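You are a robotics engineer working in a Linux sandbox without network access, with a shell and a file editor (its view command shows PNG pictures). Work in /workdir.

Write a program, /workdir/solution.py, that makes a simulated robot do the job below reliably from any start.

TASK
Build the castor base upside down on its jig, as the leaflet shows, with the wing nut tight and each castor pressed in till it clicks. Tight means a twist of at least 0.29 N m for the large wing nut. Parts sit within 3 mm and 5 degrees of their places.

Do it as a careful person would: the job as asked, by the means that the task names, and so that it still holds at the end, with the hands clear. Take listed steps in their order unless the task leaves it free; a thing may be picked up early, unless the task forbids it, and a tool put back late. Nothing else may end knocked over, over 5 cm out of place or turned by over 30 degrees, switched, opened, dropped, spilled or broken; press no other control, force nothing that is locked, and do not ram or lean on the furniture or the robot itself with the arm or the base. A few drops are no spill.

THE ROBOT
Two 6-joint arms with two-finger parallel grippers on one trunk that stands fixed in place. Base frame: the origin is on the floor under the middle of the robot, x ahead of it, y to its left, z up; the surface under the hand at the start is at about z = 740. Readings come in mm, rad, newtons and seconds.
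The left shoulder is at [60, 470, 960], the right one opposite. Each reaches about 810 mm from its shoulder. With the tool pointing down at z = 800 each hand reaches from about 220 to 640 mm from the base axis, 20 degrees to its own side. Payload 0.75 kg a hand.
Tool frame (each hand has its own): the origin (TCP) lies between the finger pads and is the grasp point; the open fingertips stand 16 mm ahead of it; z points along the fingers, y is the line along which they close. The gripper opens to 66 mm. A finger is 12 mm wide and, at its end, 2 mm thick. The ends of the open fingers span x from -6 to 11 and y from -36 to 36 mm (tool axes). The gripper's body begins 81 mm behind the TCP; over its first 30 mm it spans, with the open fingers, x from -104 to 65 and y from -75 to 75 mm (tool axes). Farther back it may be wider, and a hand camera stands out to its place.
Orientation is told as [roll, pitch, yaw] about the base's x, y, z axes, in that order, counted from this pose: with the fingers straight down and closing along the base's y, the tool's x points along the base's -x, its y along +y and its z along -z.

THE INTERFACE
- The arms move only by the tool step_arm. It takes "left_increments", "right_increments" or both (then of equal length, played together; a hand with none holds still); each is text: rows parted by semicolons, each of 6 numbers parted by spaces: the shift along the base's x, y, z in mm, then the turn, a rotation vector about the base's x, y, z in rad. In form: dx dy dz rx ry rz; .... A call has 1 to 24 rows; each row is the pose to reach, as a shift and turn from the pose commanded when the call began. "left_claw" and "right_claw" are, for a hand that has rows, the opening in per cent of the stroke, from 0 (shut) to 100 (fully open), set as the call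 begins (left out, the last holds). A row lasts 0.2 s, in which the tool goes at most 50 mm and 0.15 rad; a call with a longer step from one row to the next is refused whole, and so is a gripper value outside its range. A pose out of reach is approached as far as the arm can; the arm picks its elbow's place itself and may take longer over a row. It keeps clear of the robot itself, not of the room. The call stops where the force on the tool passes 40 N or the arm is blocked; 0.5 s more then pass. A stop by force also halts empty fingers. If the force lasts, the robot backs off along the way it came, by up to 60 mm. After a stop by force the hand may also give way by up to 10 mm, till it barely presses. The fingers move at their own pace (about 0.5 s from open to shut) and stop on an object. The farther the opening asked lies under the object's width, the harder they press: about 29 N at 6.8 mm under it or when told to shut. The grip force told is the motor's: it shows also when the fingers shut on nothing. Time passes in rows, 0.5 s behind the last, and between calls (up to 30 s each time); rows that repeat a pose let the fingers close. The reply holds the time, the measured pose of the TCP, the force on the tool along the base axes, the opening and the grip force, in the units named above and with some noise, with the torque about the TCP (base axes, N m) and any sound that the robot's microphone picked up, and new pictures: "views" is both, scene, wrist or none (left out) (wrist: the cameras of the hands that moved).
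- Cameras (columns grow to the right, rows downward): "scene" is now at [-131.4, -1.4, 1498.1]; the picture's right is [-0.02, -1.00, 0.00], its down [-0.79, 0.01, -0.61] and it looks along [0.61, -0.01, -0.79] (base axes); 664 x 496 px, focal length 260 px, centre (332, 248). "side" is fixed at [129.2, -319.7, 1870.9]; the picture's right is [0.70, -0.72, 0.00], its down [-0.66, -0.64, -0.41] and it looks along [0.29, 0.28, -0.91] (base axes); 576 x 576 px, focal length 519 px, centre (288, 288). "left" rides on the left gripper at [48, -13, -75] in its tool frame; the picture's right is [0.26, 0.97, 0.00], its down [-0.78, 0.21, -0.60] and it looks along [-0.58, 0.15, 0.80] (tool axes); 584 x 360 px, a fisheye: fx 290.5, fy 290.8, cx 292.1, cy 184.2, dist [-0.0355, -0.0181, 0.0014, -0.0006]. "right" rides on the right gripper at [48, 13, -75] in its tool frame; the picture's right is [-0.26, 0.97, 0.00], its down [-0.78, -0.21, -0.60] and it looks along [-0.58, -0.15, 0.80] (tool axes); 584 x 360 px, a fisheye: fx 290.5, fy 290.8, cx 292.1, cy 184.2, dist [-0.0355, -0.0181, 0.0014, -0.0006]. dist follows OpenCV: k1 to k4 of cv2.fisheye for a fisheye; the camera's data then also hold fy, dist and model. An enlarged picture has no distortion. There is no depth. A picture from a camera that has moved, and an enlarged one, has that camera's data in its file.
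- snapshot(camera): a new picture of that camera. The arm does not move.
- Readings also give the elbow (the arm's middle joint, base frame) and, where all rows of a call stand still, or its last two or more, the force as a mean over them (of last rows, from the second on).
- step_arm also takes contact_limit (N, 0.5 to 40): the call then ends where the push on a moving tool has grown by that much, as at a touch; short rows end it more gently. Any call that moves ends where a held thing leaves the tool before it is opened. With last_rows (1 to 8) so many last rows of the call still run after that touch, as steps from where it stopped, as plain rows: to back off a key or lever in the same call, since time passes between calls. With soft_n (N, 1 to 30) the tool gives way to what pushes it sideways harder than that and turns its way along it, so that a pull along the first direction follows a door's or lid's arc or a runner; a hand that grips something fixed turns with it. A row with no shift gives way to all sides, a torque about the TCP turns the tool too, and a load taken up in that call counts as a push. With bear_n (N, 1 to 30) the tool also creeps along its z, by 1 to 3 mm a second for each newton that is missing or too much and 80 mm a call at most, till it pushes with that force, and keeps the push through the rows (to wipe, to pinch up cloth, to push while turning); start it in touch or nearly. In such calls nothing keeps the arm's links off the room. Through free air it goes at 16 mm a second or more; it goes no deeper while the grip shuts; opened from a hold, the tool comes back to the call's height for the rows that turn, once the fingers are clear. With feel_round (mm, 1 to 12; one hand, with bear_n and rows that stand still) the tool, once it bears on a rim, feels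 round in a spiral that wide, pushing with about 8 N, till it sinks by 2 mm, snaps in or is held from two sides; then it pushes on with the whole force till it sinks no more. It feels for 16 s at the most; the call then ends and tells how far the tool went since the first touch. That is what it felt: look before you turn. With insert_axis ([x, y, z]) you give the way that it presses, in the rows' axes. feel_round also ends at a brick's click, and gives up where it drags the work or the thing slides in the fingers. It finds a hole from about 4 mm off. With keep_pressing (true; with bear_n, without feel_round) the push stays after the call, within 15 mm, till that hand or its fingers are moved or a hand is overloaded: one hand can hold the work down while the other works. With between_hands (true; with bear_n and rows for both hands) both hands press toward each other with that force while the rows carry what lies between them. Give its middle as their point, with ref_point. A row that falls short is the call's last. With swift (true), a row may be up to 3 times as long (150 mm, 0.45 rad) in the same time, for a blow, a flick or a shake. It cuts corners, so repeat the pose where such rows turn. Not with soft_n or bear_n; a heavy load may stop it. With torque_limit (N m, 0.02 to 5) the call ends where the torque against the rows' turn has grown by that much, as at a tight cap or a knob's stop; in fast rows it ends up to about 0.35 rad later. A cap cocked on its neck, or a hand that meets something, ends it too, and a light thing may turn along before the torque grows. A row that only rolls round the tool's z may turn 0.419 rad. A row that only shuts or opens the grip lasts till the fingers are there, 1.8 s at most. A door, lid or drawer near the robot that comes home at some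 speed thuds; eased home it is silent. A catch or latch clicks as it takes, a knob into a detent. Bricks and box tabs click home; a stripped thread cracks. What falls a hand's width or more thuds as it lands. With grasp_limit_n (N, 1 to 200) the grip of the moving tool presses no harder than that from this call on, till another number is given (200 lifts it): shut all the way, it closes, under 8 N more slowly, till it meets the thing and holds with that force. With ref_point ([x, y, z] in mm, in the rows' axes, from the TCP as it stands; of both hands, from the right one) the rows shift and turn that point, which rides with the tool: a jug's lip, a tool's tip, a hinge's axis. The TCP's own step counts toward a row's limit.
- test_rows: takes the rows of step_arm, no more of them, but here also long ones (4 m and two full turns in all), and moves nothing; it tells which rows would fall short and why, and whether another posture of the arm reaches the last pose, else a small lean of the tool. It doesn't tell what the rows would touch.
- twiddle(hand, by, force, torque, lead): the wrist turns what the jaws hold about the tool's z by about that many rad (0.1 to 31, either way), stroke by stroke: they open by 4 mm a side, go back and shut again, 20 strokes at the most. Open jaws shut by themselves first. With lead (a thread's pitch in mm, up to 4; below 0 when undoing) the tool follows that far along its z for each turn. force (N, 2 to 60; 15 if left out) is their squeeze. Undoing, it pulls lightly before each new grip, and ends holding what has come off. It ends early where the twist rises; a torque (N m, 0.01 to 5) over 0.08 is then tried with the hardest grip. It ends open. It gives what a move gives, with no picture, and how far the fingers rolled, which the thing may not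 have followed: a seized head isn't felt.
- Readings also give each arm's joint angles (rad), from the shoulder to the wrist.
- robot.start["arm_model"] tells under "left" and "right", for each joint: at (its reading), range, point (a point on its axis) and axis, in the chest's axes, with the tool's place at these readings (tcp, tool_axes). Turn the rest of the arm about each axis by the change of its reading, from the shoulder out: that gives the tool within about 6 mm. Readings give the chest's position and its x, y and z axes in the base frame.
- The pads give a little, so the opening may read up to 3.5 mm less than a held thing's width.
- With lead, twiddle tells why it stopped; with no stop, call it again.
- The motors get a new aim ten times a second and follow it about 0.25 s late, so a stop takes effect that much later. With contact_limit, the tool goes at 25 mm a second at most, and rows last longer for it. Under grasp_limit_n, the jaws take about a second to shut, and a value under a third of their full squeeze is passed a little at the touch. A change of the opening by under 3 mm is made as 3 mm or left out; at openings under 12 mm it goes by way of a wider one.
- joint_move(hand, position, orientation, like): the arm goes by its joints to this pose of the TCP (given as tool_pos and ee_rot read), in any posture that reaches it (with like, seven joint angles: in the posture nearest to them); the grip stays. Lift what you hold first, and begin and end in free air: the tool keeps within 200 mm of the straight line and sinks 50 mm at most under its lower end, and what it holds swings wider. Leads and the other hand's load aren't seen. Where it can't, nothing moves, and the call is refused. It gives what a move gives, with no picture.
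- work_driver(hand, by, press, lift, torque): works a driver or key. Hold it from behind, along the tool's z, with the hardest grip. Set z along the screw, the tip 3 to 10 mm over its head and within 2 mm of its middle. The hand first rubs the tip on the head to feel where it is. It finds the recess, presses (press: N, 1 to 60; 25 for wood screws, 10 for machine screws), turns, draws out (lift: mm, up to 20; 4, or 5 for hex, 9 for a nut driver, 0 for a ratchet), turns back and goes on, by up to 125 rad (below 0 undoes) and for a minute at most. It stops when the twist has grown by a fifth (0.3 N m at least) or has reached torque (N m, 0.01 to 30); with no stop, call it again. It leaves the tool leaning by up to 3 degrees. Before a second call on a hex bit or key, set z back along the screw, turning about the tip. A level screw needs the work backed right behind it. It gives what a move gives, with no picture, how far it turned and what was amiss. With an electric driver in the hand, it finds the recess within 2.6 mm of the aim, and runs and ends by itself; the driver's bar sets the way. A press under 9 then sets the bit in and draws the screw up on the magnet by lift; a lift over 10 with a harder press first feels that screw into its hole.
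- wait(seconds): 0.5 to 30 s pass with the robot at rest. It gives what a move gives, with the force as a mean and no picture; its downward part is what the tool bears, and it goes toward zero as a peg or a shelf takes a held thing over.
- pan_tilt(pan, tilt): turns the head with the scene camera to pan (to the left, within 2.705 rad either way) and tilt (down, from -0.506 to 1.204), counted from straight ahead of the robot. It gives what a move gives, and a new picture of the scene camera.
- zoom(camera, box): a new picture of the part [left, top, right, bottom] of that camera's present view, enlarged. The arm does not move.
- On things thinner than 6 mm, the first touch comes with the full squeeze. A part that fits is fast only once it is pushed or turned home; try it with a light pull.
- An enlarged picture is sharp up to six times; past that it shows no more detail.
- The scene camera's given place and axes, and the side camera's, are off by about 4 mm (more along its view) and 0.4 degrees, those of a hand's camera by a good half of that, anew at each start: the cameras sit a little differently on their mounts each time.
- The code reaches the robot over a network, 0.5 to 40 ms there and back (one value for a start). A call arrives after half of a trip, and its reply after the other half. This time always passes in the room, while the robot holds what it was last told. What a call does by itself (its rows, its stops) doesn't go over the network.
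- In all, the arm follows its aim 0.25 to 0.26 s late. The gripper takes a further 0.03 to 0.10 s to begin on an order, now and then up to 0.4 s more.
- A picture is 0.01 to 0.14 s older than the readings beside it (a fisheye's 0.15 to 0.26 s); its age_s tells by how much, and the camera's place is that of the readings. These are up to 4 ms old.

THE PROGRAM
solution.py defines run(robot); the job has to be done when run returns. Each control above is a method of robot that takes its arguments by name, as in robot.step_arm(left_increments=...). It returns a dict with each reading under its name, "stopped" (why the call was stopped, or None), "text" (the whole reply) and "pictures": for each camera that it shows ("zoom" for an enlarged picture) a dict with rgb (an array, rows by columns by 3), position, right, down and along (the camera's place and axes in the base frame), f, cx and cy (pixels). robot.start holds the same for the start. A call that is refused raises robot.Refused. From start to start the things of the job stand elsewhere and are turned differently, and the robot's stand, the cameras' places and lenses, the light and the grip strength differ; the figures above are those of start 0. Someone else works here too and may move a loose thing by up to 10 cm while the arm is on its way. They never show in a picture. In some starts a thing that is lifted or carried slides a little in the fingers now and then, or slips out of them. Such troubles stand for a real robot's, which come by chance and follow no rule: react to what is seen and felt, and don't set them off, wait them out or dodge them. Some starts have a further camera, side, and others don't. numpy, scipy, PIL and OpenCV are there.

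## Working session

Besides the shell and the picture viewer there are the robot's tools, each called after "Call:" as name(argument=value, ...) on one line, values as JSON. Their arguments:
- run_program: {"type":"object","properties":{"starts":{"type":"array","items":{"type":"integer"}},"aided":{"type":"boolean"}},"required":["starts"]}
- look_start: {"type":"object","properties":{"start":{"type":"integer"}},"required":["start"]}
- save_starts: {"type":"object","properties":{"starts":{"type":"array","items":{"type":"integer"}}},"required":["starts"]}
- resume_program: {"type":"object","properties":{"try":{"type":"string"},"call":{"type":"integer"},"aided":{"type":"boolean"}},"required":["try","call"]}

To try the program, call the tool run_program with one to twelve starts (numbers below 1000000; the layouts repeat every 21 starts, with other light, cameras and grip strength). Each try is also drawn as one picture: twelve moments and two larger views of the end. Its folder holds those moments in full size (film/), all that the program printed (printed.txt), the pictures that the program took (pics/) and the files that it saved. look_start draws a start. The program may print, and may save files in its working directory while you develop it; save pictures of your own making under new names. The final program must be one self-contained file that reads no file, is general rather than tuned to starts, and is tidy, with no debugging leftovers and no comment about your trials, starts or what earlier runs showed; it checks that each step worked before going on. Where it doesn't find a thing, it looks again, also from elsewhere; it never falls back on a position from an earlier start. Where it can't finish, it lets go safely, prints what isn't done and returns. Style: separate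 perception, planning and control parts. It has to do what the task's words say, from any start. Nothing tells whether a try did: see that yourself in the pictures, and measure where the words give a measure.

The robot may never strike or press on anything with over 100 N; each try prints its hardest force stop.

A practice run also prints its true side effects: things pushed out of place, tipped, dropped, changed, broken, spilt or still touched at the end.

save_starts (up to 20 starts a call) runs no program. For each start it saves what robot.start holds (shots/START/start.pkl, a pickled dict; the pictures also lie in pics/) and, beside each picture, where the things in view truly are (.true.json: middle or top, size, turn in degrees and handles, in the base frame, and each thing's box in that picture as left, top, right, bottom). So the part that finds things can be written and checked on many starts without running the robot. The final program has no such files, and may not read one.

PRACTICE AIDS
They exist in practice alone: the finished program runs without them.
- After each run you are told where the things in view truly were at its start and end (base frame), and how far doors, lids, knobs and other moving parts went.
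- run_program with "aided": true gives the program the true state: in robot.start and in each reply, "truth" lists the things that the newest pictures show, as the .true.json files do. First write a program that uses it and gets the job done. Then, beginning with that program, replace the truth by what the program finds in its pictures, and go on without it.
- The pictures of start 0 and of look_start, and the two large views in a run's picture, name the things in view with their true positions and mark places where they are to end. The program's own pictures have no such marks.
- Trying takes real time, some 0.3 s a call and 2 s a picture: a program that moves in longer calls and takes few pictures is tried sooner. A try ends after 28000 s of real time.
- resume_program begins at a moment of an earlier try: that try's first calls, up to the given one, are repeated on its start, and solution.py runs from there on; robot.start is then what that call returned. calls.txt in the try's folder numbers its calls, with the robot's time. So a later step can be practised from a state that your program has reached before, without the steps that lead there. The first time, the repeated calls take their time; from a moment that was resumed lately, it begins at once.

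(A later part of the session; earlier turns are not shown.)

```bash
cd /workdir; ls -la . src dev; wc -l src/* dev/*.py; cat /tmp/o1 | tail -60
```

```text
.:
total 100
drwxr-xr-x 10 agent agent  4096 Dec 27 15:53 .
drwxr-xr-x 22 root  root   4096 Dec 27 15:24 ..
drwxr-xr-x  2 agent agent  4096 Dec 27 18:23 __pycache__
drwxr-xr-x  2 agent agent  4096 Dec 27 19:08 dev
drwxr-xr-x  2 agent agent  4096 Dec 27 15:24 pics
drwxr-xr-x 46 agent agent  4096 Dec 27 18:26 runs
drwxr-xr-x 22 agent agent  4096 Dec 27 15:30 shots
-rw-r--r--  1 agent agent 49880 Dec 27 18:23 solution.py
drwxr-xr-x  2 agent agent  4096 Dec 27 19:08 src
drwxr-xr-x  3 agent agent  4096 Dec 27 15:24 start0
drwxr-xr-x  2 agent agent  4096 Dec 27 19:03 viz

dev:
total 428
drwxr-xr-x  2 agent agent   4096 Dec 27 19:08 .
drwxr-xr-x 10 agent agent   4096 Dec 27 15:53 ..
-rw-r--r--  1 agent agent   2188 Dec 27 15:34 base.py
-rw-r--r--  1 agent agent 112552 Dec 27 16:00 cal.pkl
-rw-r--r--  1 agent agent    440 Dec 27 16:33 cam0.pkl
-rw-r--r--  1 agent agent    278 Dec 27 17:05 castor0.pkl
-rw-r--r--  1 agent agent   1486 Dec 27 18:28 d1.py
-rw-r--r--  1 agent agent   1391 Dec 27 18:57 d2.py
-rw-r--r--  1 agent agent   2563 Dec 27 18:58 d3.py
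-rw-r--r--  1 agent agent   1031 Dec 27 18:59 d4.py
-rw-r--r--  1 agent agent   1546 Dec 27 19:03 d5.py
-rw-r--r--  1 agent agent   1716 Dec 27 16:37 dbg.py
-rw-r--r--  1 agent agent   2790 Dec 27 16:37 e_1.py
-rw-r--r--  1 agent agent   2254 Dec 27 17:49 e_10.py
-rw-r--r--  1 agent agent   2920 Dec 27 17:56 e_11.py
-rw-r--r--  1 agent agent   2455 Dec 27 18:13 e_12.py
-rw-r--r--  1 agent agent    537 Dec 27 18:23 e_13.py
-rw-r--r--  1 agent agent   2179 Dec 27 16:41 e_2.py
-rw-r--r--  1 agent agent   2068 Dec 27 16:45 e_3.py
-rw-r--r--  1 agent agent   1729 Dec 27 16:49 e_4.py
-rw-r--r--  1 agent agent   2172 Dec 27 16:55 e_5.py
-rw-r--r--  1 agent agent   1382 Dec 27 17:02 e_6.py
-rw-r--r--  1 agent agent   3751 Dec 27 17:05 e_7.py
-rw-r--r--  1 agent agent   2065 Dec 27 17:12 e_8.py
-rw-r--r--  1 agent agent   2604 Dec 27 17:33 e_9.py
-rw-r--r--  1 agent agent   1149 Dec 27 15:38 e_cal.py
-rw-r--r--  1 agent agent   2264 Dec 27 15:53 e_cal2.py
-rw-r--r--  1 agent agent    551 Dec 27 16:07 e_fric.py
-rw-r--r--  1 agent agent   1838 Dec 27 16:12 e_model.py
-rw-r--r--  1 agent agent    581 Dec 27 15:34 e_survey.py
-rw-r--r--  1 agent agent   4772 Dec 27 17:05 h1.py
-rw-r--r--  1 agent agent    558 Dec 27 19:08 k1.py
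-rw-r--r--  1 agent agent   2042 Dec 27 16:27 leg.pkl
-rw-r--r--  1 agent agent   3268 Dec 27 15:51 lib.py
-rw-r--r--  1 agent agent   1630 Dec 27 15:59 m_cal.py
-rw-r--r--  1 agent agent   1851 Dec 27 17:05 m_castor.py
-rw-r--r--  1 agent agent   1915 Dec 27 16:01 m_err.py
-rw-r--r--  1 agent agent   2017 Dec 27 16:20 m_finger.py
-rw-r--r--  1 agent agent   1307 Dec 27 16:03 m_fric.py
-rw-r--r--  1 agent agent    489 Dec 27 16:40 m_grip.py
-rw-r--r--  1 agent agent   1764 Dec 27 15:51 m_hub.py
-rw-r--r--  1 agent agent   1485 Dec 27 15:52 m_hub2.py
-rw-r--r--  1 agent agent   2337 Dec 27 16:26 m_leg.py
-rw-r--r--  1 agent agent   1360 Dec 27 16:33 m_rack.py
-rw-r--r--  1 agent agent   1866 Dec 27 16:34 m_rack2.py
-rw-r--r--  1 agent agent   4190 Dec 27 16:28 m_small.py
-rwxr-xr-x  1 agent agent    205 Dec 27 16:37 mk.sh
-rw-r--r--  1 agent agent    952 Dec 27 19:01 mosaic.py
-rw-r--r--  1 agent agent   3183 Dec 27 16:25 old_kin.py
-rw-r--r--  1 agent agent   3809 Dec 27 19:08 scene0.pkl
-rw-r--r--  1 agent agent   3809 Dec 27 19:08 scene1.pkl
-rw-r--r--  1 agent agent   3809 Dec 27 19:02 scene10.pkl
-rw-r--r--  1 agent agent   3809 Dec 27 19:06 scene11.pkl
-rw-r--r--  1 agent agent   3809 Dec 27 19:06 scene12.pkl
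-rw-r--r--  1 agent agent   3809 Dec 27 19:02 scene13.pkl
-rw-r--r--  1 agent agent   3809 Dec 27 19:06 scene14.pkl
-rw-r--r--  1 agent agent   3809 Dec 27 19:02 scene15.pkl
-rw-r--r--  1 agent agent   3809 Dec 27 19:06 scene16.pkl
-rw-r--r--  1 agent agent   3809 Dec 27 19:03 scene17.pkl
-rw-r--r--  1 agent agent   3809 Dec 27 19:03 scene18.pkl
-rw-r--r--  1 agent agent   3809 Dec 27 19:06 scene19.pkl
-rw-r--r--  1 agent agent   3809 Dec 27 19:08 scene2.pkl
-rw-r--r--  1 agent agent   3809 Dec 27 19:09 scene3.pkl
-rw-r--r--  1 agent agent   3809 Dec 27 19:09 scene4.pkl
-rw-r--r--  1 agent agent   3809 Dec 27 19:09 scene5.pkl
-rw-r--r--  1 agent agent   3809 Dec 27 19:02 scene6.pkl
-rw-r--r--  1 agent agent   3809 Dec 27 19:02 scene7.pkl
-rw-r--r--  1 agent agent   3809 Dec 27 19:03 scene8.pkl
-rw-r--r--  1 agent agent   3809 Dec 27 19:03 scene9.pkl
-rw-r--r--  1 agent agent   1967 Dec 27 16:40 sim.py
-rw-r--r--  1 agent agent    285 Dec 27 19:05 six.py
-rwxr-xr-x  1 agent agent    442 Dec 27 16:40 t.py
-rw-r--r--  1 agent agent    588 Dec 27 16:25 t1.py
-rw-r--r--  1 agent agent   1575 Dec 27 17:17 t2.py
-rw-r--r--  1 agent agent   1760 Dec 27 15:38 tools.py
-rw-r--r--  1 agent agent    228 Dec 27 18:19 truth.py
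-rw-r--r--  1 agent agent    546 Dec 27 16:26 v1.py
-rw-r--r--  1 agent agent   3611 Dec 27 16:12 xb.py

src:
total 88
drwxr-xr-x  2 agent agent  4096 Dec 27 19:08 .
drwxr-xr-x 10 agent agent  4096 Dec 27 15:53 ..
-rw-r--r--  1 agent agent  2738 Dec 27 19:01 00_head.py
-rw-r--r--  1 agent agent  6644 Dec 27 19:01 10_shape.py
-rw-r--r--  1 agent agent  8203 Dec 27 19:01 11_parts.py
-rw-r--r--  1 agent agent 10523 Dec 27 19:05 20_fit.py
-rw-r--r--  1 agent agent  1984 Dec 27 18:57 21_relief.py
-rw-r--r--  1 agent agent  7897 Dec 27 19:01 22_search.py
-rw-r--r--  1 agent agent 11175 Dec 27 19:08 23_survey.py
-rw-r--r--  1 agent agent  3942 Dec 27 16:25 25_calib.py
-rw-r--r--  1 agent agent  3479 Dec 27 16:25 30_kin.py
-rw-r--r--  1 agent agent 10030 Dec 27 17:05 40_arm.py
   108 src/00_head.py
   127 src/10_shape.py
   215 src/11_parts.py
   212 src/20_fit.py
    42 src/21_relief.py
   151 src/22_search.py
   209 src/23_survey.py
    82 src/25_calib.py
    72 src/30_kin.py
   199 src/40_arm.py
    45 dev/base.py
    17 dev/d1.py
    16 dev/d2.py
    33 dev/d3.py
    13 dev/d4.py
    17 dev/d5.py
    32 dev/dbg.py
    28 dev/e_1.py
    24 dev/e_10.py
    36 dev/e_11.py
    28 dev/e_12.py
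     8 dev/e_13.py
    24 dev/e_2.py
    25 dev/e_3.py
    20 dev/e_4.py
    27 dev/e_5.py
    16 dev/e_6.py
    39 dev/e_7.py
    22 dev/e_8.py
    27 dev/e_9.py
    20 dev/e_cal.py
    35 dev/e_cal2.py
    12 dev/e_fric.py
    30 dev/e_model.py
    18 dev/e_survey.py
    64 dev/h1.py
     9 dev/k1.py
    57 dev/lib.py
    26 dev/m_cal.py
    25 dev/m_castor.py
    24 dev/m_err.py
    27 dev/m_finger.py
    22 dev/m_fric.py
    11 dev/m_grip.py
    28 dev/m_hub.py
    23 dev/m_hub2.py
    31 dev/m_leg.py
    21 dev/m_rack.py
    31 dev/m_rack2.py
    56 dev/m_small.py
    14 dev/mosaic.py
    66 dev/old_kin.py
    30 dev/sim.py
     4 dev/six.py
     9 dev/t.py
     6 dev/t1.py
    19 dev/t2.py
    33 dev/tools.py
     6 dev/truth.py
     5 dev/v1.py
    55 dev/xb.py
  2731 total
```

```bash
cd /workdir; cat src/00_head.py src/10_shape.py src/11_parts.py
```

```text
"""Builds the five-legged castor base upside down on its jig, in the leaflet's order.

Parts of the program: geometry, part models, perception, planning, control and the job itself.
Lengths are in mm and angles in rad; a pose is a 4 x 4 matrix in the robot's base frame.
"""
import functools
import itertools
import math

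import cv2
import numpy as np
from scipy.spatial import ConvexHull
from scipy.spatial.transform import Rotation

# ======================================================================================
# Geometry
# ======================================================================================

EX, EY, EZ = np.eye(3)
DEG = math.pi / 180
DOWN = np.diag([-1.0, 1.0, -1.0])       # the tool's axes with the fingers straight down


def unit(v):
    v = np.asarray(v, float)
    return v / np.maximum(np.linalg.norm(v, axis=-1, keepdims=True), 1e-12)


def norm(v):
    return float(np.linalg.norm(v))


def wrap(angle):
    return (angle + math.pi) % (2 * math.pi) - math.pi


def rot(vector):
    """The rotation matrix of a rotation vector."""
    return cv2.Rodrigues(np.array(vector, float))[0]


def rotvec(matrix):
    return Rotation.from_matrix(matrix[:3, :3]).as_rotvec()


def frame(rotation=None, at=(0, 0, 0)):
    pose = np.eye(4)
    if rotation is not None:
        pose[:3, :3] = rotation
    pose[:3, 3] = at
    return pose


def shift(*xyz):
    return frame(at=xyz[0] if len(xyz) == 1 else xyz)


def turn(axis, angle):
    return frame(rot(np.asarray(axis, float) * angle))


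def inverse(pose):
    return frame(pose[:3, :3].T, -pose[:3, :3].T @ pose[:3, 3])


def apply(pose, points):
    return np.asarray(points, float) @ pose[:3, :3].T + pose[:3, 3]


def raised(pose, height):
    return shift(0, 0, height) @ pose


def heading(vector):
    return math.atan2(vector[1], vector[0])


def angle_between(a, b):
    return math.acos(float(np.clip(unit(a) @ unit(b), -1, 1)))


def swing(a, b):
    """The smallest rotation that takes direction a to direction b."""
    return rot(unit(np.cross(a, b)) * angle_between(a, b))


def twist(step):
    """The pose that a shift and a rotation vector (six numbers) stand for."""
    return frame(rot(step[3:]), step[:3])


def untwist(pose):
    return np.r_[pose[:3, 3], rotvec(pose)]


def difference(goal, pose):
    """The shift and rotation vector, along the base's axes, from pose to goal."""
    return np.r_[goal[:3, 3] - pose[:3, 3], rotvec(goal[:3, :3] @ pose[:3, :3].T)]


def stepped(pose, step):
    """The pose after a shift and a turn about its origin, both along the base's axes."""
    return frame(rot(step[3:]) @ pose[:3, :3], pose[:3, 3] + step[:3])


def blend(a, b, share):
    return stepped(a, difference(b, a) * share)


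# ======================================================================================
# Part models
# ======================================================================================

class Solid:
    """A convex piece of a thing."""

    def __init__(self, points):
        points = np.asarray(points, float)
        hull = ConvexHull(points)
        self.points = points[hull.vertices]
        self.planes = np.unique(hull.equations.round(5), axis=0)
        self.centre = (self.points.min(0) + self.points.max(0)) / 2
        self.radius = float(np.linalg.norm(self.points - self.centre, axis=1).max())


class Shape:
    """A rigid thing: its sharp edges and round walls for the eye, and its convex pieces."""

    def __init__(self, step=2.0, name="thing"):
        self.step, self.name = step, name
        self.edges = np.zeros((0, 12))      # place, tangent and the normals of the two faces
        self.walls = np.zeros((0, 9))       # place on the axis, axis, radius, its slope, spare
        self.solids = []
        self.sketches = {}                  # samples of the edges in sight, by way of looking

    def add(self, other, pose):
        """Takes in another shape, which stands at a pose in this one's frame."""
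        axes = pose[:3, :3].T
        edges, walls = other.edges, other.walls
        self.edges = np.vstack([self.edges, np.c_[
            apply(pose, edges[:, :3]), (edges[:, 3:].reshape(-1, 3) @ axes).reshape(-1, 9)]])
        self.walls = np.vstack([self.walls, np.c_[
            apply(pose, walls[:, :3]), walls[:, 3:6] @ axes, walls[:, 6:]]])
        self.solids += [Solid(apply(pose, solid.points)) for solid in other.solids]

    def points(self):
        return np.vstack([solid.points for solid in self.solids])

    def middle(self):
        return (self.points.min(0) + self.points.max(0)) / 2

    def radius(self):
        return float(np.linalg.norm(self.points - self.middle, axis=1).max())

    def corners(self, margin):
        return np.array(list(itertools.product(*zip(self.points.min(0) - margin,
                                                    self.points.max(0) + margin))))

    def line(self, a, b, normal_a, normal_b):
        a, b = np.array(a, float), np.array(b, float)
        count = max(1, round(norm(b - a) / self.step + 0.013))
        places = a + np.outer((np.arange(count) + 0.5) / count, b - a)
        rest = np.r_[unit(b - a), unit(normal_a), unit(normal_b)]
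        self.edges = np.vstack([self.edges, np.c_[places, np.tile(rest, (count, 1))]])

    def outline(self, corners, z, facing=1, closed=True):
        """The level edges of an anticlockwise outline; z may be one height for each corner."""
        corners = np.c_[corners, np.broadcast_to(z, len(corners))]
        for a, b in list(zip(corners, np.roll(corners, -1, 0)))[:None if closed else -1]:
            self.line(a, b, facing * EZ, np.cross(b - a, EZ))

    def upright(self, before, corner, after, low, high):
        """The upright edge at a corner of an anticlockwise outline."""
        a, b, c = (np.r_[p, 0.0] for p in (before, corner, after))
        self.line(b + low * EZ, b + high * EZ, np.cross(b - a, EZ), np.cross(c - b, EZ))

    def ring(self, radius, z, facing=1, outward=1, base=np.eye(4), arc=(0, 2 * math.pi)):
        count = max(3, round(radius * (arc[1] - arc[0]) / self.step + 0.013))
        angles = arc[0] + (np.arange(count) + 0.5) / count * (arc[1] - arc[0])
        radial = np.c_[np.cos(angles), np.sin(angles), 0 * angles]
        axes = base[:3, :3].T
        rows = np.c_[apply(base, radial * radius + z * EZ), np.cross(EZ, radial) @ axes,
                     np.tile(facing * EZ @ axes, (count, 1)), outward * radial @ axes]
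        self.edges = np.vstack([self.edges, rows])

    def wall(self, radius, low, high, base=np.eye(4), top_radius=None):
        """A round wall, seen by its two outlines."""
        slope = 0 if top_radius is None else (top_radius - radius) / (high - low)
        count = max(1, round((high - low) / self.step + 0.013))
        rise = (np.arange(count) + 0.5) / count * (high - low)
        rows = np.c_[apply(base, np.outer(low + rise, EZ)), np.tile(base[:3, 2], (count, 1)),
                     radius + slope * rise, np.full(count, slope), np.zeros(count)]
        self.walls = np.vstack([self.walls, rows])

    def drum(self, radius, low, high, base=np.eye(4), top_radius=None, sides=16):
        angles = np.arange(sides) * 2 * math.pi / sides
        circle = np.c_[np.cos(angles), np.sin(angles), 0 * angles]
        points = np.r_[circle * radius + low * EZ, circle * (top_radius or radius) + high * EZ]
        self.solids.append(Solid(apply(base, points)))

    def block(self, xs, ys, zs, base=np.eye(4)):
        self.solids.append(Solid(apply(base, list(itertools.product(xs, ys, zs)))))

    def board(self, half_length, half_width, low, high, base=np.eye(4)):
        """A plain block with its edges."""
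        corners = np.array([(1, 1), (-1, 1), (-1, -1), (1, -1)]) * [half_length, half_width]
        corners += base[:2, 3]
        self.outline(corners, high)
        self.outline(corners, low, -1)
        self.block((-half_length, half_length), (-half_width, half_width), (low, high), base)

    def facing(self, eye):
        """The edge samples that face an eye in the thing's frame: places, tangents, numbers."""
        sight = unit(eye - self.edges[:, :3])
        front = np.maximum((sight * self.edges[:, 6:9]).sum(1), (sight * self.edges[:, 9:]).sum(1))
        keep = np.flatnonzero(front > 0.05)
        places, tangents, numbers = [self.edges[keep, :3]], [self.edges[keep, 3:6]], [keep]
        if len(self.walls):
            centre, axis = self.walls[:, :3], self.walls[:, 3:6]
            radius, slope = self.walls[:, 6:7], self.walls[:, 7:8]
            rise = ((eye - centre) * axis).sum(1, keepdims=True)
            across = eye - centre - rise * axis
            cosine = (radius + slope * rise) / np.linalg.norm(across, axis=1, keepdims=True)
            keep = np.flatnonzero(abs(cosine[:, 0]) < 0.9)
            sine = np.sqrt(np.maximum(1 - cosine ** 2, 0))
            for k, side in enumerate((1, -1)):
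                radial = unit(across) * cosine + side * sine * np.cross(axis, unit(across))
                places.append((centre + radial * radius)[keep])
                tangents.append(unit(axis + radial * slope)[keep])
                numbers.append(keep + len(self.edges) + k * len(self.walls))
        return np.vstack(places), np.vstack(tangents), np.concatenate(numbers)


TABLE = 740.0                               # the work top's height
HUB_TOP, STUD_TOP, JIG_FLOOR, SLOT_FLOOR = 62.0, 89.0, 12.0, 22.0       # above the work top
SLOT_ANGLES = [k * 72 * DEG for k in (0, 1, -1, 2, -2)]


def hub_shape():
    """The hub on its jig. Origin: on the work top under the stud; x: along one slot."""
    hub = Shape(2.5, "hub")
    radius, back, front, wide, neck = 57.9, 33.25, 47.0, 15.93, 8.93
    mouth, gap = math.sqrt(radius ** 2 - neck ** 2), math.asin(neck / radius)
    slot = np.array([(mouth - 2, -neck - 10), (mouth, -neck), (front, -neck), (front, -wide),
                     (back, -wide), (back, wide), (front, wide), (front, neck), (mouth, neck),
                     (mouth - 2, neck + 10)])
    for angle in SLOT_ANGLES:
        corners = slot @ rot(EZ * angle)[:2, :2].T
        hub.outline(corners[1:-1], HUB_TOP, closed=False)
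        hub.ring(radius, HUB_TOP, arc=(angle + gap, angle + 72 * DEG - gap))
        hub.upright(*corners[:3], SLOT_FLOOR, HUB_TOP)
        hub.upright(*corners[-3:], SLOT_FLOOR, HUB_TOP)
    hub.ring(radius, JIG_FLOOR, facing=-1)
    hub.wall(radius, JIG_FLOOR, HUB_TOP)
    hub.drum(radius - 0.5, 0, HUB_TOP, sides=25)
    hub.wall(4.85, HUB_TOP + 1, STUD_TOP - 1.5)
    hub.ring(4.0, STUD_TOP)
    hub.drum(4.9, HUB_TOP, STUD_TOP)
    hub.step = 7.0
    hub.ring(213.7, 21.7)
    hub.ring(172.4, 21.7, outward=-1)
    hub.ring(172.4, JIG_FLOOR, facing=-1, outward=-1)
    hub.ring(215.6, 0, facing=-1)
    return hub



def finger_shape(side):
    """One finger, in the tool's axes, where it stands when the gripper is shut."""
    finger = Shape(1.5)
    near, far, heel, apex, knee, back, ridge = np.array(
        [(8.5, 0.35, 16.65), (-0.95, 0, 15.85), (-22.2, 5.75, -45), (2.3, 1.65, 0),
         (10.35, 5.4, -40), (8.5, 1.9, 16.65), (18.45, 20.15, -30)]) * [1, side, 1]
    for a, b in ((near, far), (far, heel), (apex, knee), (back, ridge)):
        finger.line(a, b, -side * EY, -side * EY)
    root = np.array([(27, 6, -45), (27, 20, -45), (-22, 20, -45), (-1, 2, 16)]) * [1, side, 1]
    finger.solids.append(Solid([near, far, heel, back, ridge, *root]))
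    return finger


FINGERS = {side: finger_shape(side) for side in (1, -1)}
HUB = hub_shape()


LEG_SEAT, SOCKET, SOCKET_TOP = 122.5, 72.0, 38.4    # a leg's middle from the stud; along and up a leg


def leg_shape():
    """A leg. Origin: the middle of its underside; x: from the T-shaped head to the socket."""
    leg = Shape(2.0, "leg")
    half = [(59, 13.08, 27.6), (-63.03, 18.03, 40), (-63.03, 8.6, 40), (-75.83, 8.6, 40),
            (-75.83, 15.47, 40), (-89, 15.47, 40)]
    corners = np.array(half + [(x, -y, z) for x, y, z in half[::-1]])
    leg.outline(corners[:, :2], corners[:, 2], closed=False)
    leg.outline(corners[:, :2], 3.8, -1, closed=False)
    for k in (1, 4, 5, 6, 7, 10):
        leg.upright(*corners[k - 1:k + 2, :2], 3.8, 40)
    near, far, mirror = np.array([-59.8, 14.7, 39.7]), np.array([56, 10.0, 27.9]), [1, -1, 1]
    for a, b in ((near, far), (near * mirror, far * mirror), (near, near * mirror)):
        leg.line(a, b, EZ, EZ)
    socket = shift(SOCKET, 0, 0)
    leg.ring(16.93, SOCKET_TOP, base=socket)
    leg.ring(9.45, SOCKET_TOP, outward=-1, base=socket)
    leg.ring(16.93, 3.8, -1, base=socket, arc=(-2.3, 2.3))
    leg.wall(16.93, 3.8, SOCKET_TOP, socket)
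    leg.drum(16.93, 0, SOCKET_TOP, socket)
    leg.block((-89, -75.83), (-15.47, 15.47), (0, 40))
    leg.block((-75.83, -63.03), (-8.6, 8.6), (0, 40))
    leg.solids.append(Solid([(x, y * side, z * up) for x, y, z in half[:2]
                             for side in (1, -1) for up in (0, 1)]))
    return leg


STEM, AXLE = 21.3, np.array([14.1, 0.0, 29.0])      # a castor's stem length and its axle's middle


def castor_shape():
    """A castor. Origin: on the stem, under its collar; z: away from the stem's tip; y: the axle."""
    castor = Shape(1.5, "castor")
    castor.wall(5.02, 1.6 - STEM, 0)
    castor.ring(3.4, -STEM, -1)
    castor.ring(5.02, 1.6 - STEM, -1)
    castor.drum(5.02, 1 - STEM, 0, sides=10)
    castor.ring(8.0, 0, -1)
    castor.ring(8.0, 1.7)
    castor.wall(8.4, 2.2, 14)
    castor.drum(8.2, 0, 25, sides=12)
    for side in (1, -1):
        wheel = shift(AXLE) @ turn(EX, -side * math.pi / 2)
        castor.ring(16.07, 21.2, base=wheel)
        castor.ring(20, 19.56, base=wheel)
        castor.ring(20, 10, -1, base=wheel)
        castor.wall(20, 10, 19.56, wheel)
        castor.ring(22.7, 5.45, base=wheel, arc=sorted((-0.25 * side, 1.6 * side)))
        castor.drum(20, 10, 19.56, wheel, sides=20)
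        castor.drum(20, 19.56, 21.2, wheel, 18.5, sides=12)
    arc = np.linspace(-0.25, 1.8, 8)
    hood = np.r_[np.c_[np.cos(arc), 0 * arc, -np.sin(arc)] * 22.7, [[0, 0, 5]]] + AXLE
    castor.solids.append(Solid(np.r_[hood + 5.45 * EY, hood - 5.45 * EY]))
    return castor


BUSH_TOP, FLANGE = 25.0, 2.7


def bush_shape():
    """A bush. Origin: the middle of its narrow end; z: toward the flange."""
    bush = Shape(1.3, "bush")
    bush.ring(12.5, BUSH_TOP)
    bush.ring(12.5, BUSH_TOP - FLANGE, -1)
    bush.drum(12.5, BUSH_TOP - FLANGE, BUSH_TOP, sides=20)
    bush.ring(6.5, BUSH_TOP, outward=-1)
    bush.wall(8.02, 1.8, BUSH_TOP - FLANGE)
    bush.ring(8.02, 1.8, -1)
    bush.ring(5.3, 0, -1, outward=-1)
    bush.drum(8.02, 0.3, BUSH_TOP - FLANGE)
    return bush


def nut_shape():
    """The wing nut. Origin: the middle of its seat; x: along the wings."""
    nut = Shape(1.3, "wing nut")
    nut.ring(11.5, 14.15)
    nut.ring(5.3, 14.15, outward=-1)
    nut.wall(11.5, 0, 14.15)
    nut.ring(11.5, 0, -1)
    nut.drum(11.5, 0, 14.15)
    wing = [(9.6, 2.8), (19.2, 6.2), (24.8, 16), (24, 24.7), (16.4, 24.85), (8, 12.6)]
    for side in (1, -1):
        nut.solids.append(Solid([(x * side, y, z) for x, z in wing for y in (2.33, -2.33)]))
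        for ((x0, z0), (x1, z1)), y in itertools.product(zip(wing, wing[1:]), (2.33, -2.33)):
            nut.line((x0 * side, y, z0), (x1 * side, y, z1), ((z1 - z0) * side, 0, x0 - x1), (0, y, 0))
    return nut


WASHER_TOP, WASHER_REST = 2.5, 22.3                 # its thickness, and its height on its stand


def washer_shape():
    washer = Shape(1.5, "washer")
    washer.ring(15, WASHER_TOP)
    washer.ring(15, 0, -1)
    washer.ring(5.3, WASHER_TOP, outward=-1)
    for k in range(6):
        washer.block((5.3, 14), (-5.3, 5.3), (0, WASHER_TOP), turn(EZ, k * math.pi / 3))
    return washer


def stand_shape():
    """The washer's stand."""
    stand = Shape(2.0, "stand")
    stand.board(21.85, 21.85, 0, 11.75)
    stand.wall(11.5, 11.75, WASHER_REST)
    stand.drum(11.5, 11.75, WASHER_REST)
    stand.ring(4.6, 30.3)
    stand.drum(4.6, WASHER_REST, 30.3, sides=10)
    return stand


def peg_board_shape():
    board = Shape(4.0, "peg board")
    board.board(135.4, 21.85, 0, 11.7)
    for k in range(-2, 3):
        board.ring(4.6, 21.4, base=shift(55.2 * k, 0, 0))
        board.drum(4.6, 11.7, 21.4, shift(55.2 * k, 0, 0), sides=8)
    return board


def rack_shape():
    rack = Shape(4.0, "rack")
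    rack.board(165.6, 28, 0, 11.5)
    rack.board(150.8, 16, 11.5, 35)
    for k in range(-2, 3):
        rack.ring(5.6, 35, outward=-1, base=shift(66.3 * k, 0, 0))
    return rack


def jig_shape():
    """The jig's floor and rim as an obstacle; its edges are part of the hub's shape."""
    jig = Shape()
    jig.drum(215.6, 0, JIG_FLOOR, sides=40)
    for k in range(24):
        jig.block((172.4, 213.7), (-26, 26), (0, 21.7), turn(EZ, k * 15 * DEG))
    return jig


DISC_TOP = 16.0


def disc_shape():
    """The clamp disc. Origin: the middle of its flat side; z: toward the boss."""
    disc = Shape(2.5, "clamp disc")
    disc.ring(52, 3.8)
    disc.ring(52, 0, -1)
    disc.drum(52, 0, 3.8, sides=32)
    disc.step = 1.5
    disc.ring(20, DISC_TOP)
    disc.ring(20, 3.8, -1)
    disc.wall(20, 3.8, DISC_TOP)
    disc.drum(20, 3.8, DISC_TOP, sides=24)
    disc.ring(5.4, DISC_TOP, outward=-1)
    return disc


LEG, CASTOR, BUSH, NUT = leg_shape(), castor_shape(), bush_shape(), nut_shape()
WASHER, STAND, DISC = washer_shape(), stand_shape(), disc_shape()
PEG_BOARD, RACK, JIG = peg_board_shape(), rack_shape(), jig_shape()
```

```bash
cd /workdir; cat src/20_fit.py src/21_relief.py
```

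```text
# ======================================================================================
# Perception
# ======================================================================================

class Body:
    """A pose that a fit may adjust, with the spread of its first guess along its own axes."""

    def __init__(self, pose, spread=None, shape=None):
        self.pose, self.guess, self.shape = pose.copy(), pose.copy(), shape
        self.spread = None if spread is None else np.asarray(spread, float)
        if self.spread is not None and self.spread.ndim == 1:
            self.spread = np.diag(self.spread ** 2)
        self.covariance = self.spread
        self.support, self.seen = 0.0, 0

    @property
    def evidence(self):
        """How many more of its edge samples found an edge than would by chance."""
        return self.seen * (self.support - 0.35)

    @property
    def centre(self):
        return apply(self.pose, self.shape.middle)


def level_spread(pose, across, up, lean, spin):
    """The covariance, along a pose's own axes, of spreads that are given along the base's."""
    axes = np.kron(np.eye(2), pose[:3, :3].T)
    return axes @ np.diag(np.square([across, across, up, lean, lean, spin])) @ axes.T


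class View:
    """A picture without distortion, and the camera that took it."""

    def __init__(self, picture, camera=None):
        self.rgb = np.asarray(picture["rgb"])
        axes = np.c_[picture["right"], picture["down"], picture["along"]]
        self.told = frame(Rotation.from_matrix(axes).as_matrix(), picture["position"])
        self.camera = camera or Body(self.told)
        self.f, self.centre = picture["f"], np.array([picture["cx"], picture["cy"]]) - 0.5
        self.size = np.array(self.rgb.shape[1::-1])
        self.covers = []                    # (shape, pose) of what stands in the way
        self.tensors = {}

    def project(self, points):
        local = apply(inverse(self.camera.pose), points)
        return local[..., :2] / np.maximum(local[..., 2:], 1.0) * self.f + self.centre

    def on_level(self, pixels, z):
        """Where the rays through these pixels meet a level plane."""
        pixels = np.asarray(pixels, float)
        rays = np.concatenate([(pixels - self.centre) / self.f, np.ones_like(pixels[..., :1])], -1)
        rays = rays @ self.camera.pose[:3, :3].T
        return self.camera.pose[:3, 3] + rays * (z - self.camera.pose[2, 3]) / rays[..., 2:]

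    def contains(self, pixels, margin=0):
        return ((pixels >= margin) & (pixels <= self.size - 1 - margin)).all(-1)

    def tensor(self, blur):
        """The products of the colour gradients, relative to the brightness round about."""
        if blur not in self.tensors:
            smooth = cv2.GaussianBlur(self.rgb.astype(np.float32), (0, 0), blur)
            light = cv2.GaussianBlur(smooth.mean(2), (0, 0), 4 + 2 * blur) + 40
            gain = (math.hypot(blur, 0.9) / 8 / light)[..., None]
            gx = cv2.Sobel(smooth, -1, 1, 0) * gain
            gy = cv2.Sobel(smooth, -1, 0, 1) * gain
            self.tensors[blur] = np.dstack([(gx * gx).mean(2), (gx * gy).mean(2), (gy * gy).mean(2)])
        return self.tensors[blur]

    def contrast(self, pixels, normals, blur):
        """How strong an edge with these normals is at these pixels (samples x places x 2)."""
        tensor = cv2.remap(self.tensor(blur), pixels.astype(np.float32), None, cv2.INTER_LINEAR)
        x, y = normals[:, :1], normals[:, 1:]
        across = tensor[..., 0] * x * x + 2 * tensor[..., 1] * x * y + tensor[..., 2] * y * y
        along = tensor[..., 0] + tensor[..., 2] - across
        return np.sqrt(np.maximum(across - 3 * along, 0))


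def hidden(eye, points, covers):
    """Which of the points a convex piece of the covers, (shape, pose) each, hides from the eye."""
    result = np.zeros(len(points), bool)
    for shape, pose in covers:
        back = inverse(pose)
        start = apply(back, eye)
        rays = apply(back, points) - start
        lengths = np.linalg.norm(rays, axis=1)
        for solid in shape.solids:
            to_centre = solid.centre - start
            reach = rays @ to_centre / lengths
            near = np.flatnonzero((to_centre @ to_centre - reach ** 2 < solid.radius ** 2) & ~result)
            if not len(near):
                continue
            height = solid.planes[:, :3] @ start + solid.planes[:, 3] + 0.3
            rate = rays[near] @ solid.planes[:, :3].T
            cross = -height / np.where(abs(rate) < 1e-9, 1e-9, rate)
            enter = np.where(rate < 0, cross, 0).max(1)
            leave = np.where(rate >= 0, cross, 1).min(1)
            result[near] = enter < np.minimum(leave, 1)
    return result


def visible_edges(view, body, others=()):
    """The edge samples of a body that the view shows: places, tangents (own frame), numbers."""
    eye = view.camera.pose[:3, 3]
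    places, tangents, numbers = body.shape.facing(apply(inverse(body.pose), eye))
    world = apply(body.pose, places)
    ahead = (world - eye) @ view.camera.pose[:3, 2] > 10
    keep = np.flatnonzero(ahead & view.contains(view.project(world), 3))
    covers = [(b.shape, b.pose) for b in dict.fromkeys([body, *others])]
    covers += [(s, view.camera.pose @ p if mounted else p) for s, p, mounted in view.covers]
    keep = keep[~hidden(eye, world[keep], covers)]
    return places[keep], tangents[keep], numbers[keep]


def edge_pixels(view, body, places, tangents):
    """Where edge samples lie in the picture, their normals there and their camera coordinates."""
    relative = inverse(view.camera.pose) @ body.pose
    local = apply(relative, places)
    along = tangents @ relative[:3, :3].T
    flat = local[:, :2] / local[:, 2:]
    way = unit(along[:, :2] - flat * along[:, 2:])
    return flat * view.f + view.centre, np.c_[-way[:, 1], way[:, 0]], local


FAINT = 0.018       # the contrast at which an edge counts half


def match_edges(view, pixels, normals, width):
    """The offset of the picture's edge from each sample along its normal, and its trust."""
    blur = 0.7 if width < 3 else 1.2
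    steps = np.arange(-math.ceil(2.5 * width) - 1, math.ceil(2.5 * width) + 2.0)
    profile = view.contrast(pixels[:, None] + normals[:, None] * steps[:, None], normals, blur)
    left, middle, right = profile[:, :-2], profile[:, 1:-1], profile[:, 2:]
    peak = (middle > left) & (middle >= right)
    offsets = steps[1:-1] + peak * (left - right) / np.minimum(2 * (left - 2 * middle + right), -1e-9)
    rivals = cv2.dilate(profile, np.ones((1, 7), np.uint8))[:, 1:-1]
    strength = peak * middle ** 2 / (middle ** 2 + FAINT ** 2 + (0.3 * rivals) ** 2)
    weight = strength ** 2 * np.exp(-0.5 * (offsets / width) ** 2)
    total = weight.sum(1)
    return (weight * offsets).sum(1) / np.maximum(total, 1e-9), total / (total + 0.15)


def fit(sightings, widths=(5, 3, 2, 1.3, 1, 1)):
    """Adjusts the free bodies and cameras till the models' edges lie on the pictures' edges.

    sightings is a list of (view, bodies). Each body is left with its covariance, the number of
    its edge samples that were in sight and the share of them that found an edge.
    """
    bodies = dict.fromkeys(b for view, group in sightings for b in (view.camera, *group))
    free = [b for b in bodies if b.spread is not None]
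    slots = {b: slice(6 * i, 6 * i + 6) for i, b in enumerate(free)}
    samples = {}
    for count, width in enumerate(widths):
        normal, pull = np.zeros((6 * len(free),) * 2), np.zeros(6 * len(free))
        for body in free:
            weight = np.linalg.inv(body.spread)
            normal[slots[body], slots[body]] = weight
            pull[slots[body]] = weight @ untwist(inverse(body.pose) @ body.guess)
        trusts = {b: [] for b in bodies}
        for view, group in sightings:
            for body in group:
                if count % 2 == 0:
                    samples[view, body] = visible_edges(view, body, group)
                places, tangents, _ = samples[view, body]
                if not len(places):
                    continue
                pixels, normals, local = edge_pixels(view, body, places, tangents)
                offsets, trust = match_edges(view, pixels, normals, width)
                trusts[body].append(trust)
                slope = np.c_[normals, -(normals * local[:, :2]).sum(1) / local[:, 2]]
                slope *= view.f / local[:, 2:]
                jacobian = np.zeros((len(places), len(pull)))
                if view.camera in slots:
                    jacobian[:, slots[view.camera]] = np.c_[-slope, np.cross(slope, local)]
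                if body in slots:
                    own = slope @ (view.camera.pose[:3, :3].T @ body.pose[:3, :3])
                    jacobian[:, slots[body]] = np.c_[own, np.cross(places, own)]
                weighted = jacobian.T * (trust / (1.5 * width ** 2))
                normal += weighted @ jacobian
                pull += weighted @ offsets
        covariance = np.linalg.inv(normal) if free else normal
        step = covariance @ pull
        for body in free:
            body.pose = body.pose @ twist(step[slots[body]])
            body.covariance = covariance[slots[body], slots[body]]
    for body, parts in trusts.items():
        body.seen = sum(map(len, parts))
        body.support = float(np.concatenate(parts).mean()) if parts else 0.0


def best_offset(view, bodies, reach):
    """The shift in the picture, up to reach pixels, that lays the bodies' edges best on its edges."""
    found = [edge_pixels(view, b, *visible_edges(view, b, bodies)[:2])[:2] for b in bodies]
    pixels, normals = (np.vstack(part) for part in zip(*found))
    if len(pixels) < 8:
        return np.zeros(2), 0.0
    thin = slice(None, None, 1 + len(pixels) // 300)
    pitch = max(1.5, reach / 14)
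    steps = np.arange(-round(reach / pitch), round(reach / pitch) + 1) * pitch
    grid = np.stack(np.meshgrid(steps, steps), -1).reshape(-1, 2)
    contrast = view.contrast(pixels[thin, None] + grid, normals[thin], 1.2 if pitch < 3 else 2.0)
    score = (contrast ** 2 / (contrast ** 2 + (2 * FAINT) ** 2)).mean(0)
    best = np.argmax(score * (1 - 0.15 * (grid ** 2).sum(1) / reach ** 2))
    return grid[best], float(score[best])


def aim_camera(view, bodies, reach):
    """Turns the view's camera so that the bodies fall where the picture shows them."""
    offset, _ = best_offset(view, bodies, reach)
    view.camera.pose = view.camera.pose @ frame(rot(np.array([offset[1], -offset[0], 0]) / view.f))



class Relief:
    """The heights of what stands on the work top, on a grid."""

    CELL, CORNER, SIZE = 2.0, np.array([60.0, -900.0]), (480, 900)

    def __init__(self, bodies=(), ground=None):
        self.height = np.full(self.SIZE, TABLE, np.float32) if ground is None else ground.copy()
        for body in bodies:
            for solid in body.shape.solids:
                self.add(solid, body.pose)

    @classmethod
    def cells(cls, points):
        """The rows and columns under some points."""
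        cells = np.clip((points[..., :2] - cls.CORNER) / cls.CELL + 0.5, 0, np.array(cls.SIZE) - 1)
        return cells[..., 0].astype(int), cells[..., 1].astype(int)

    @classmethod
    def grid(cls):
        """The middle of each cell, on the work top."""
        places = np.moveaxis(np.indices(cls.SIZE), 0, -1) * cls.CELL + cls.CORNER
        return np.dstack([places, np.full(cls.SIZE, TABLE)])

    def add(self, solid, pose):
        rows, columns = self.cells(apply(pose, solid.points))
        box = np.s_[rows.min():rows.max() + 1, columns.min():columns.max() + 1]
        places = np.moveaxis(np.mgrid[box], 0, -1) * self.CELL + self.CORNER
        normals = solid.planes[:, :3] @ pose[:3, :3].T
        room = normals @ pose[:3, 3] - solid.planes[:, 3] - places @ normals[:, :2].T
        upward = normals[:, 2] >= 0
        top = (room[..., upward] / np.maximum(normals[upward, 2], 1e-6)).min(-1)
        bottom = (room[..., ~upward] / np.minimum(normals[~upward, 2], -1e-6)).max(-1)
        np.maximum(self.height[box], np.where(top >= bottom, top, 0), out=self.height[box])

    def widened(self, margin):
        """The heights with everything wider by a margin, or narrower by a negative one."""
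        size = 2 * round(abs(margin) / self.CELL) + 1
        offsets = np.indices((size, size)) - size // 2
        disk = (np.hypot(*offsets) <= size // 2 + 0.3).astype(np.uint8)
        return (cv2.dilate if margin > 0 else cv2.erode)(self.height, disk)
```

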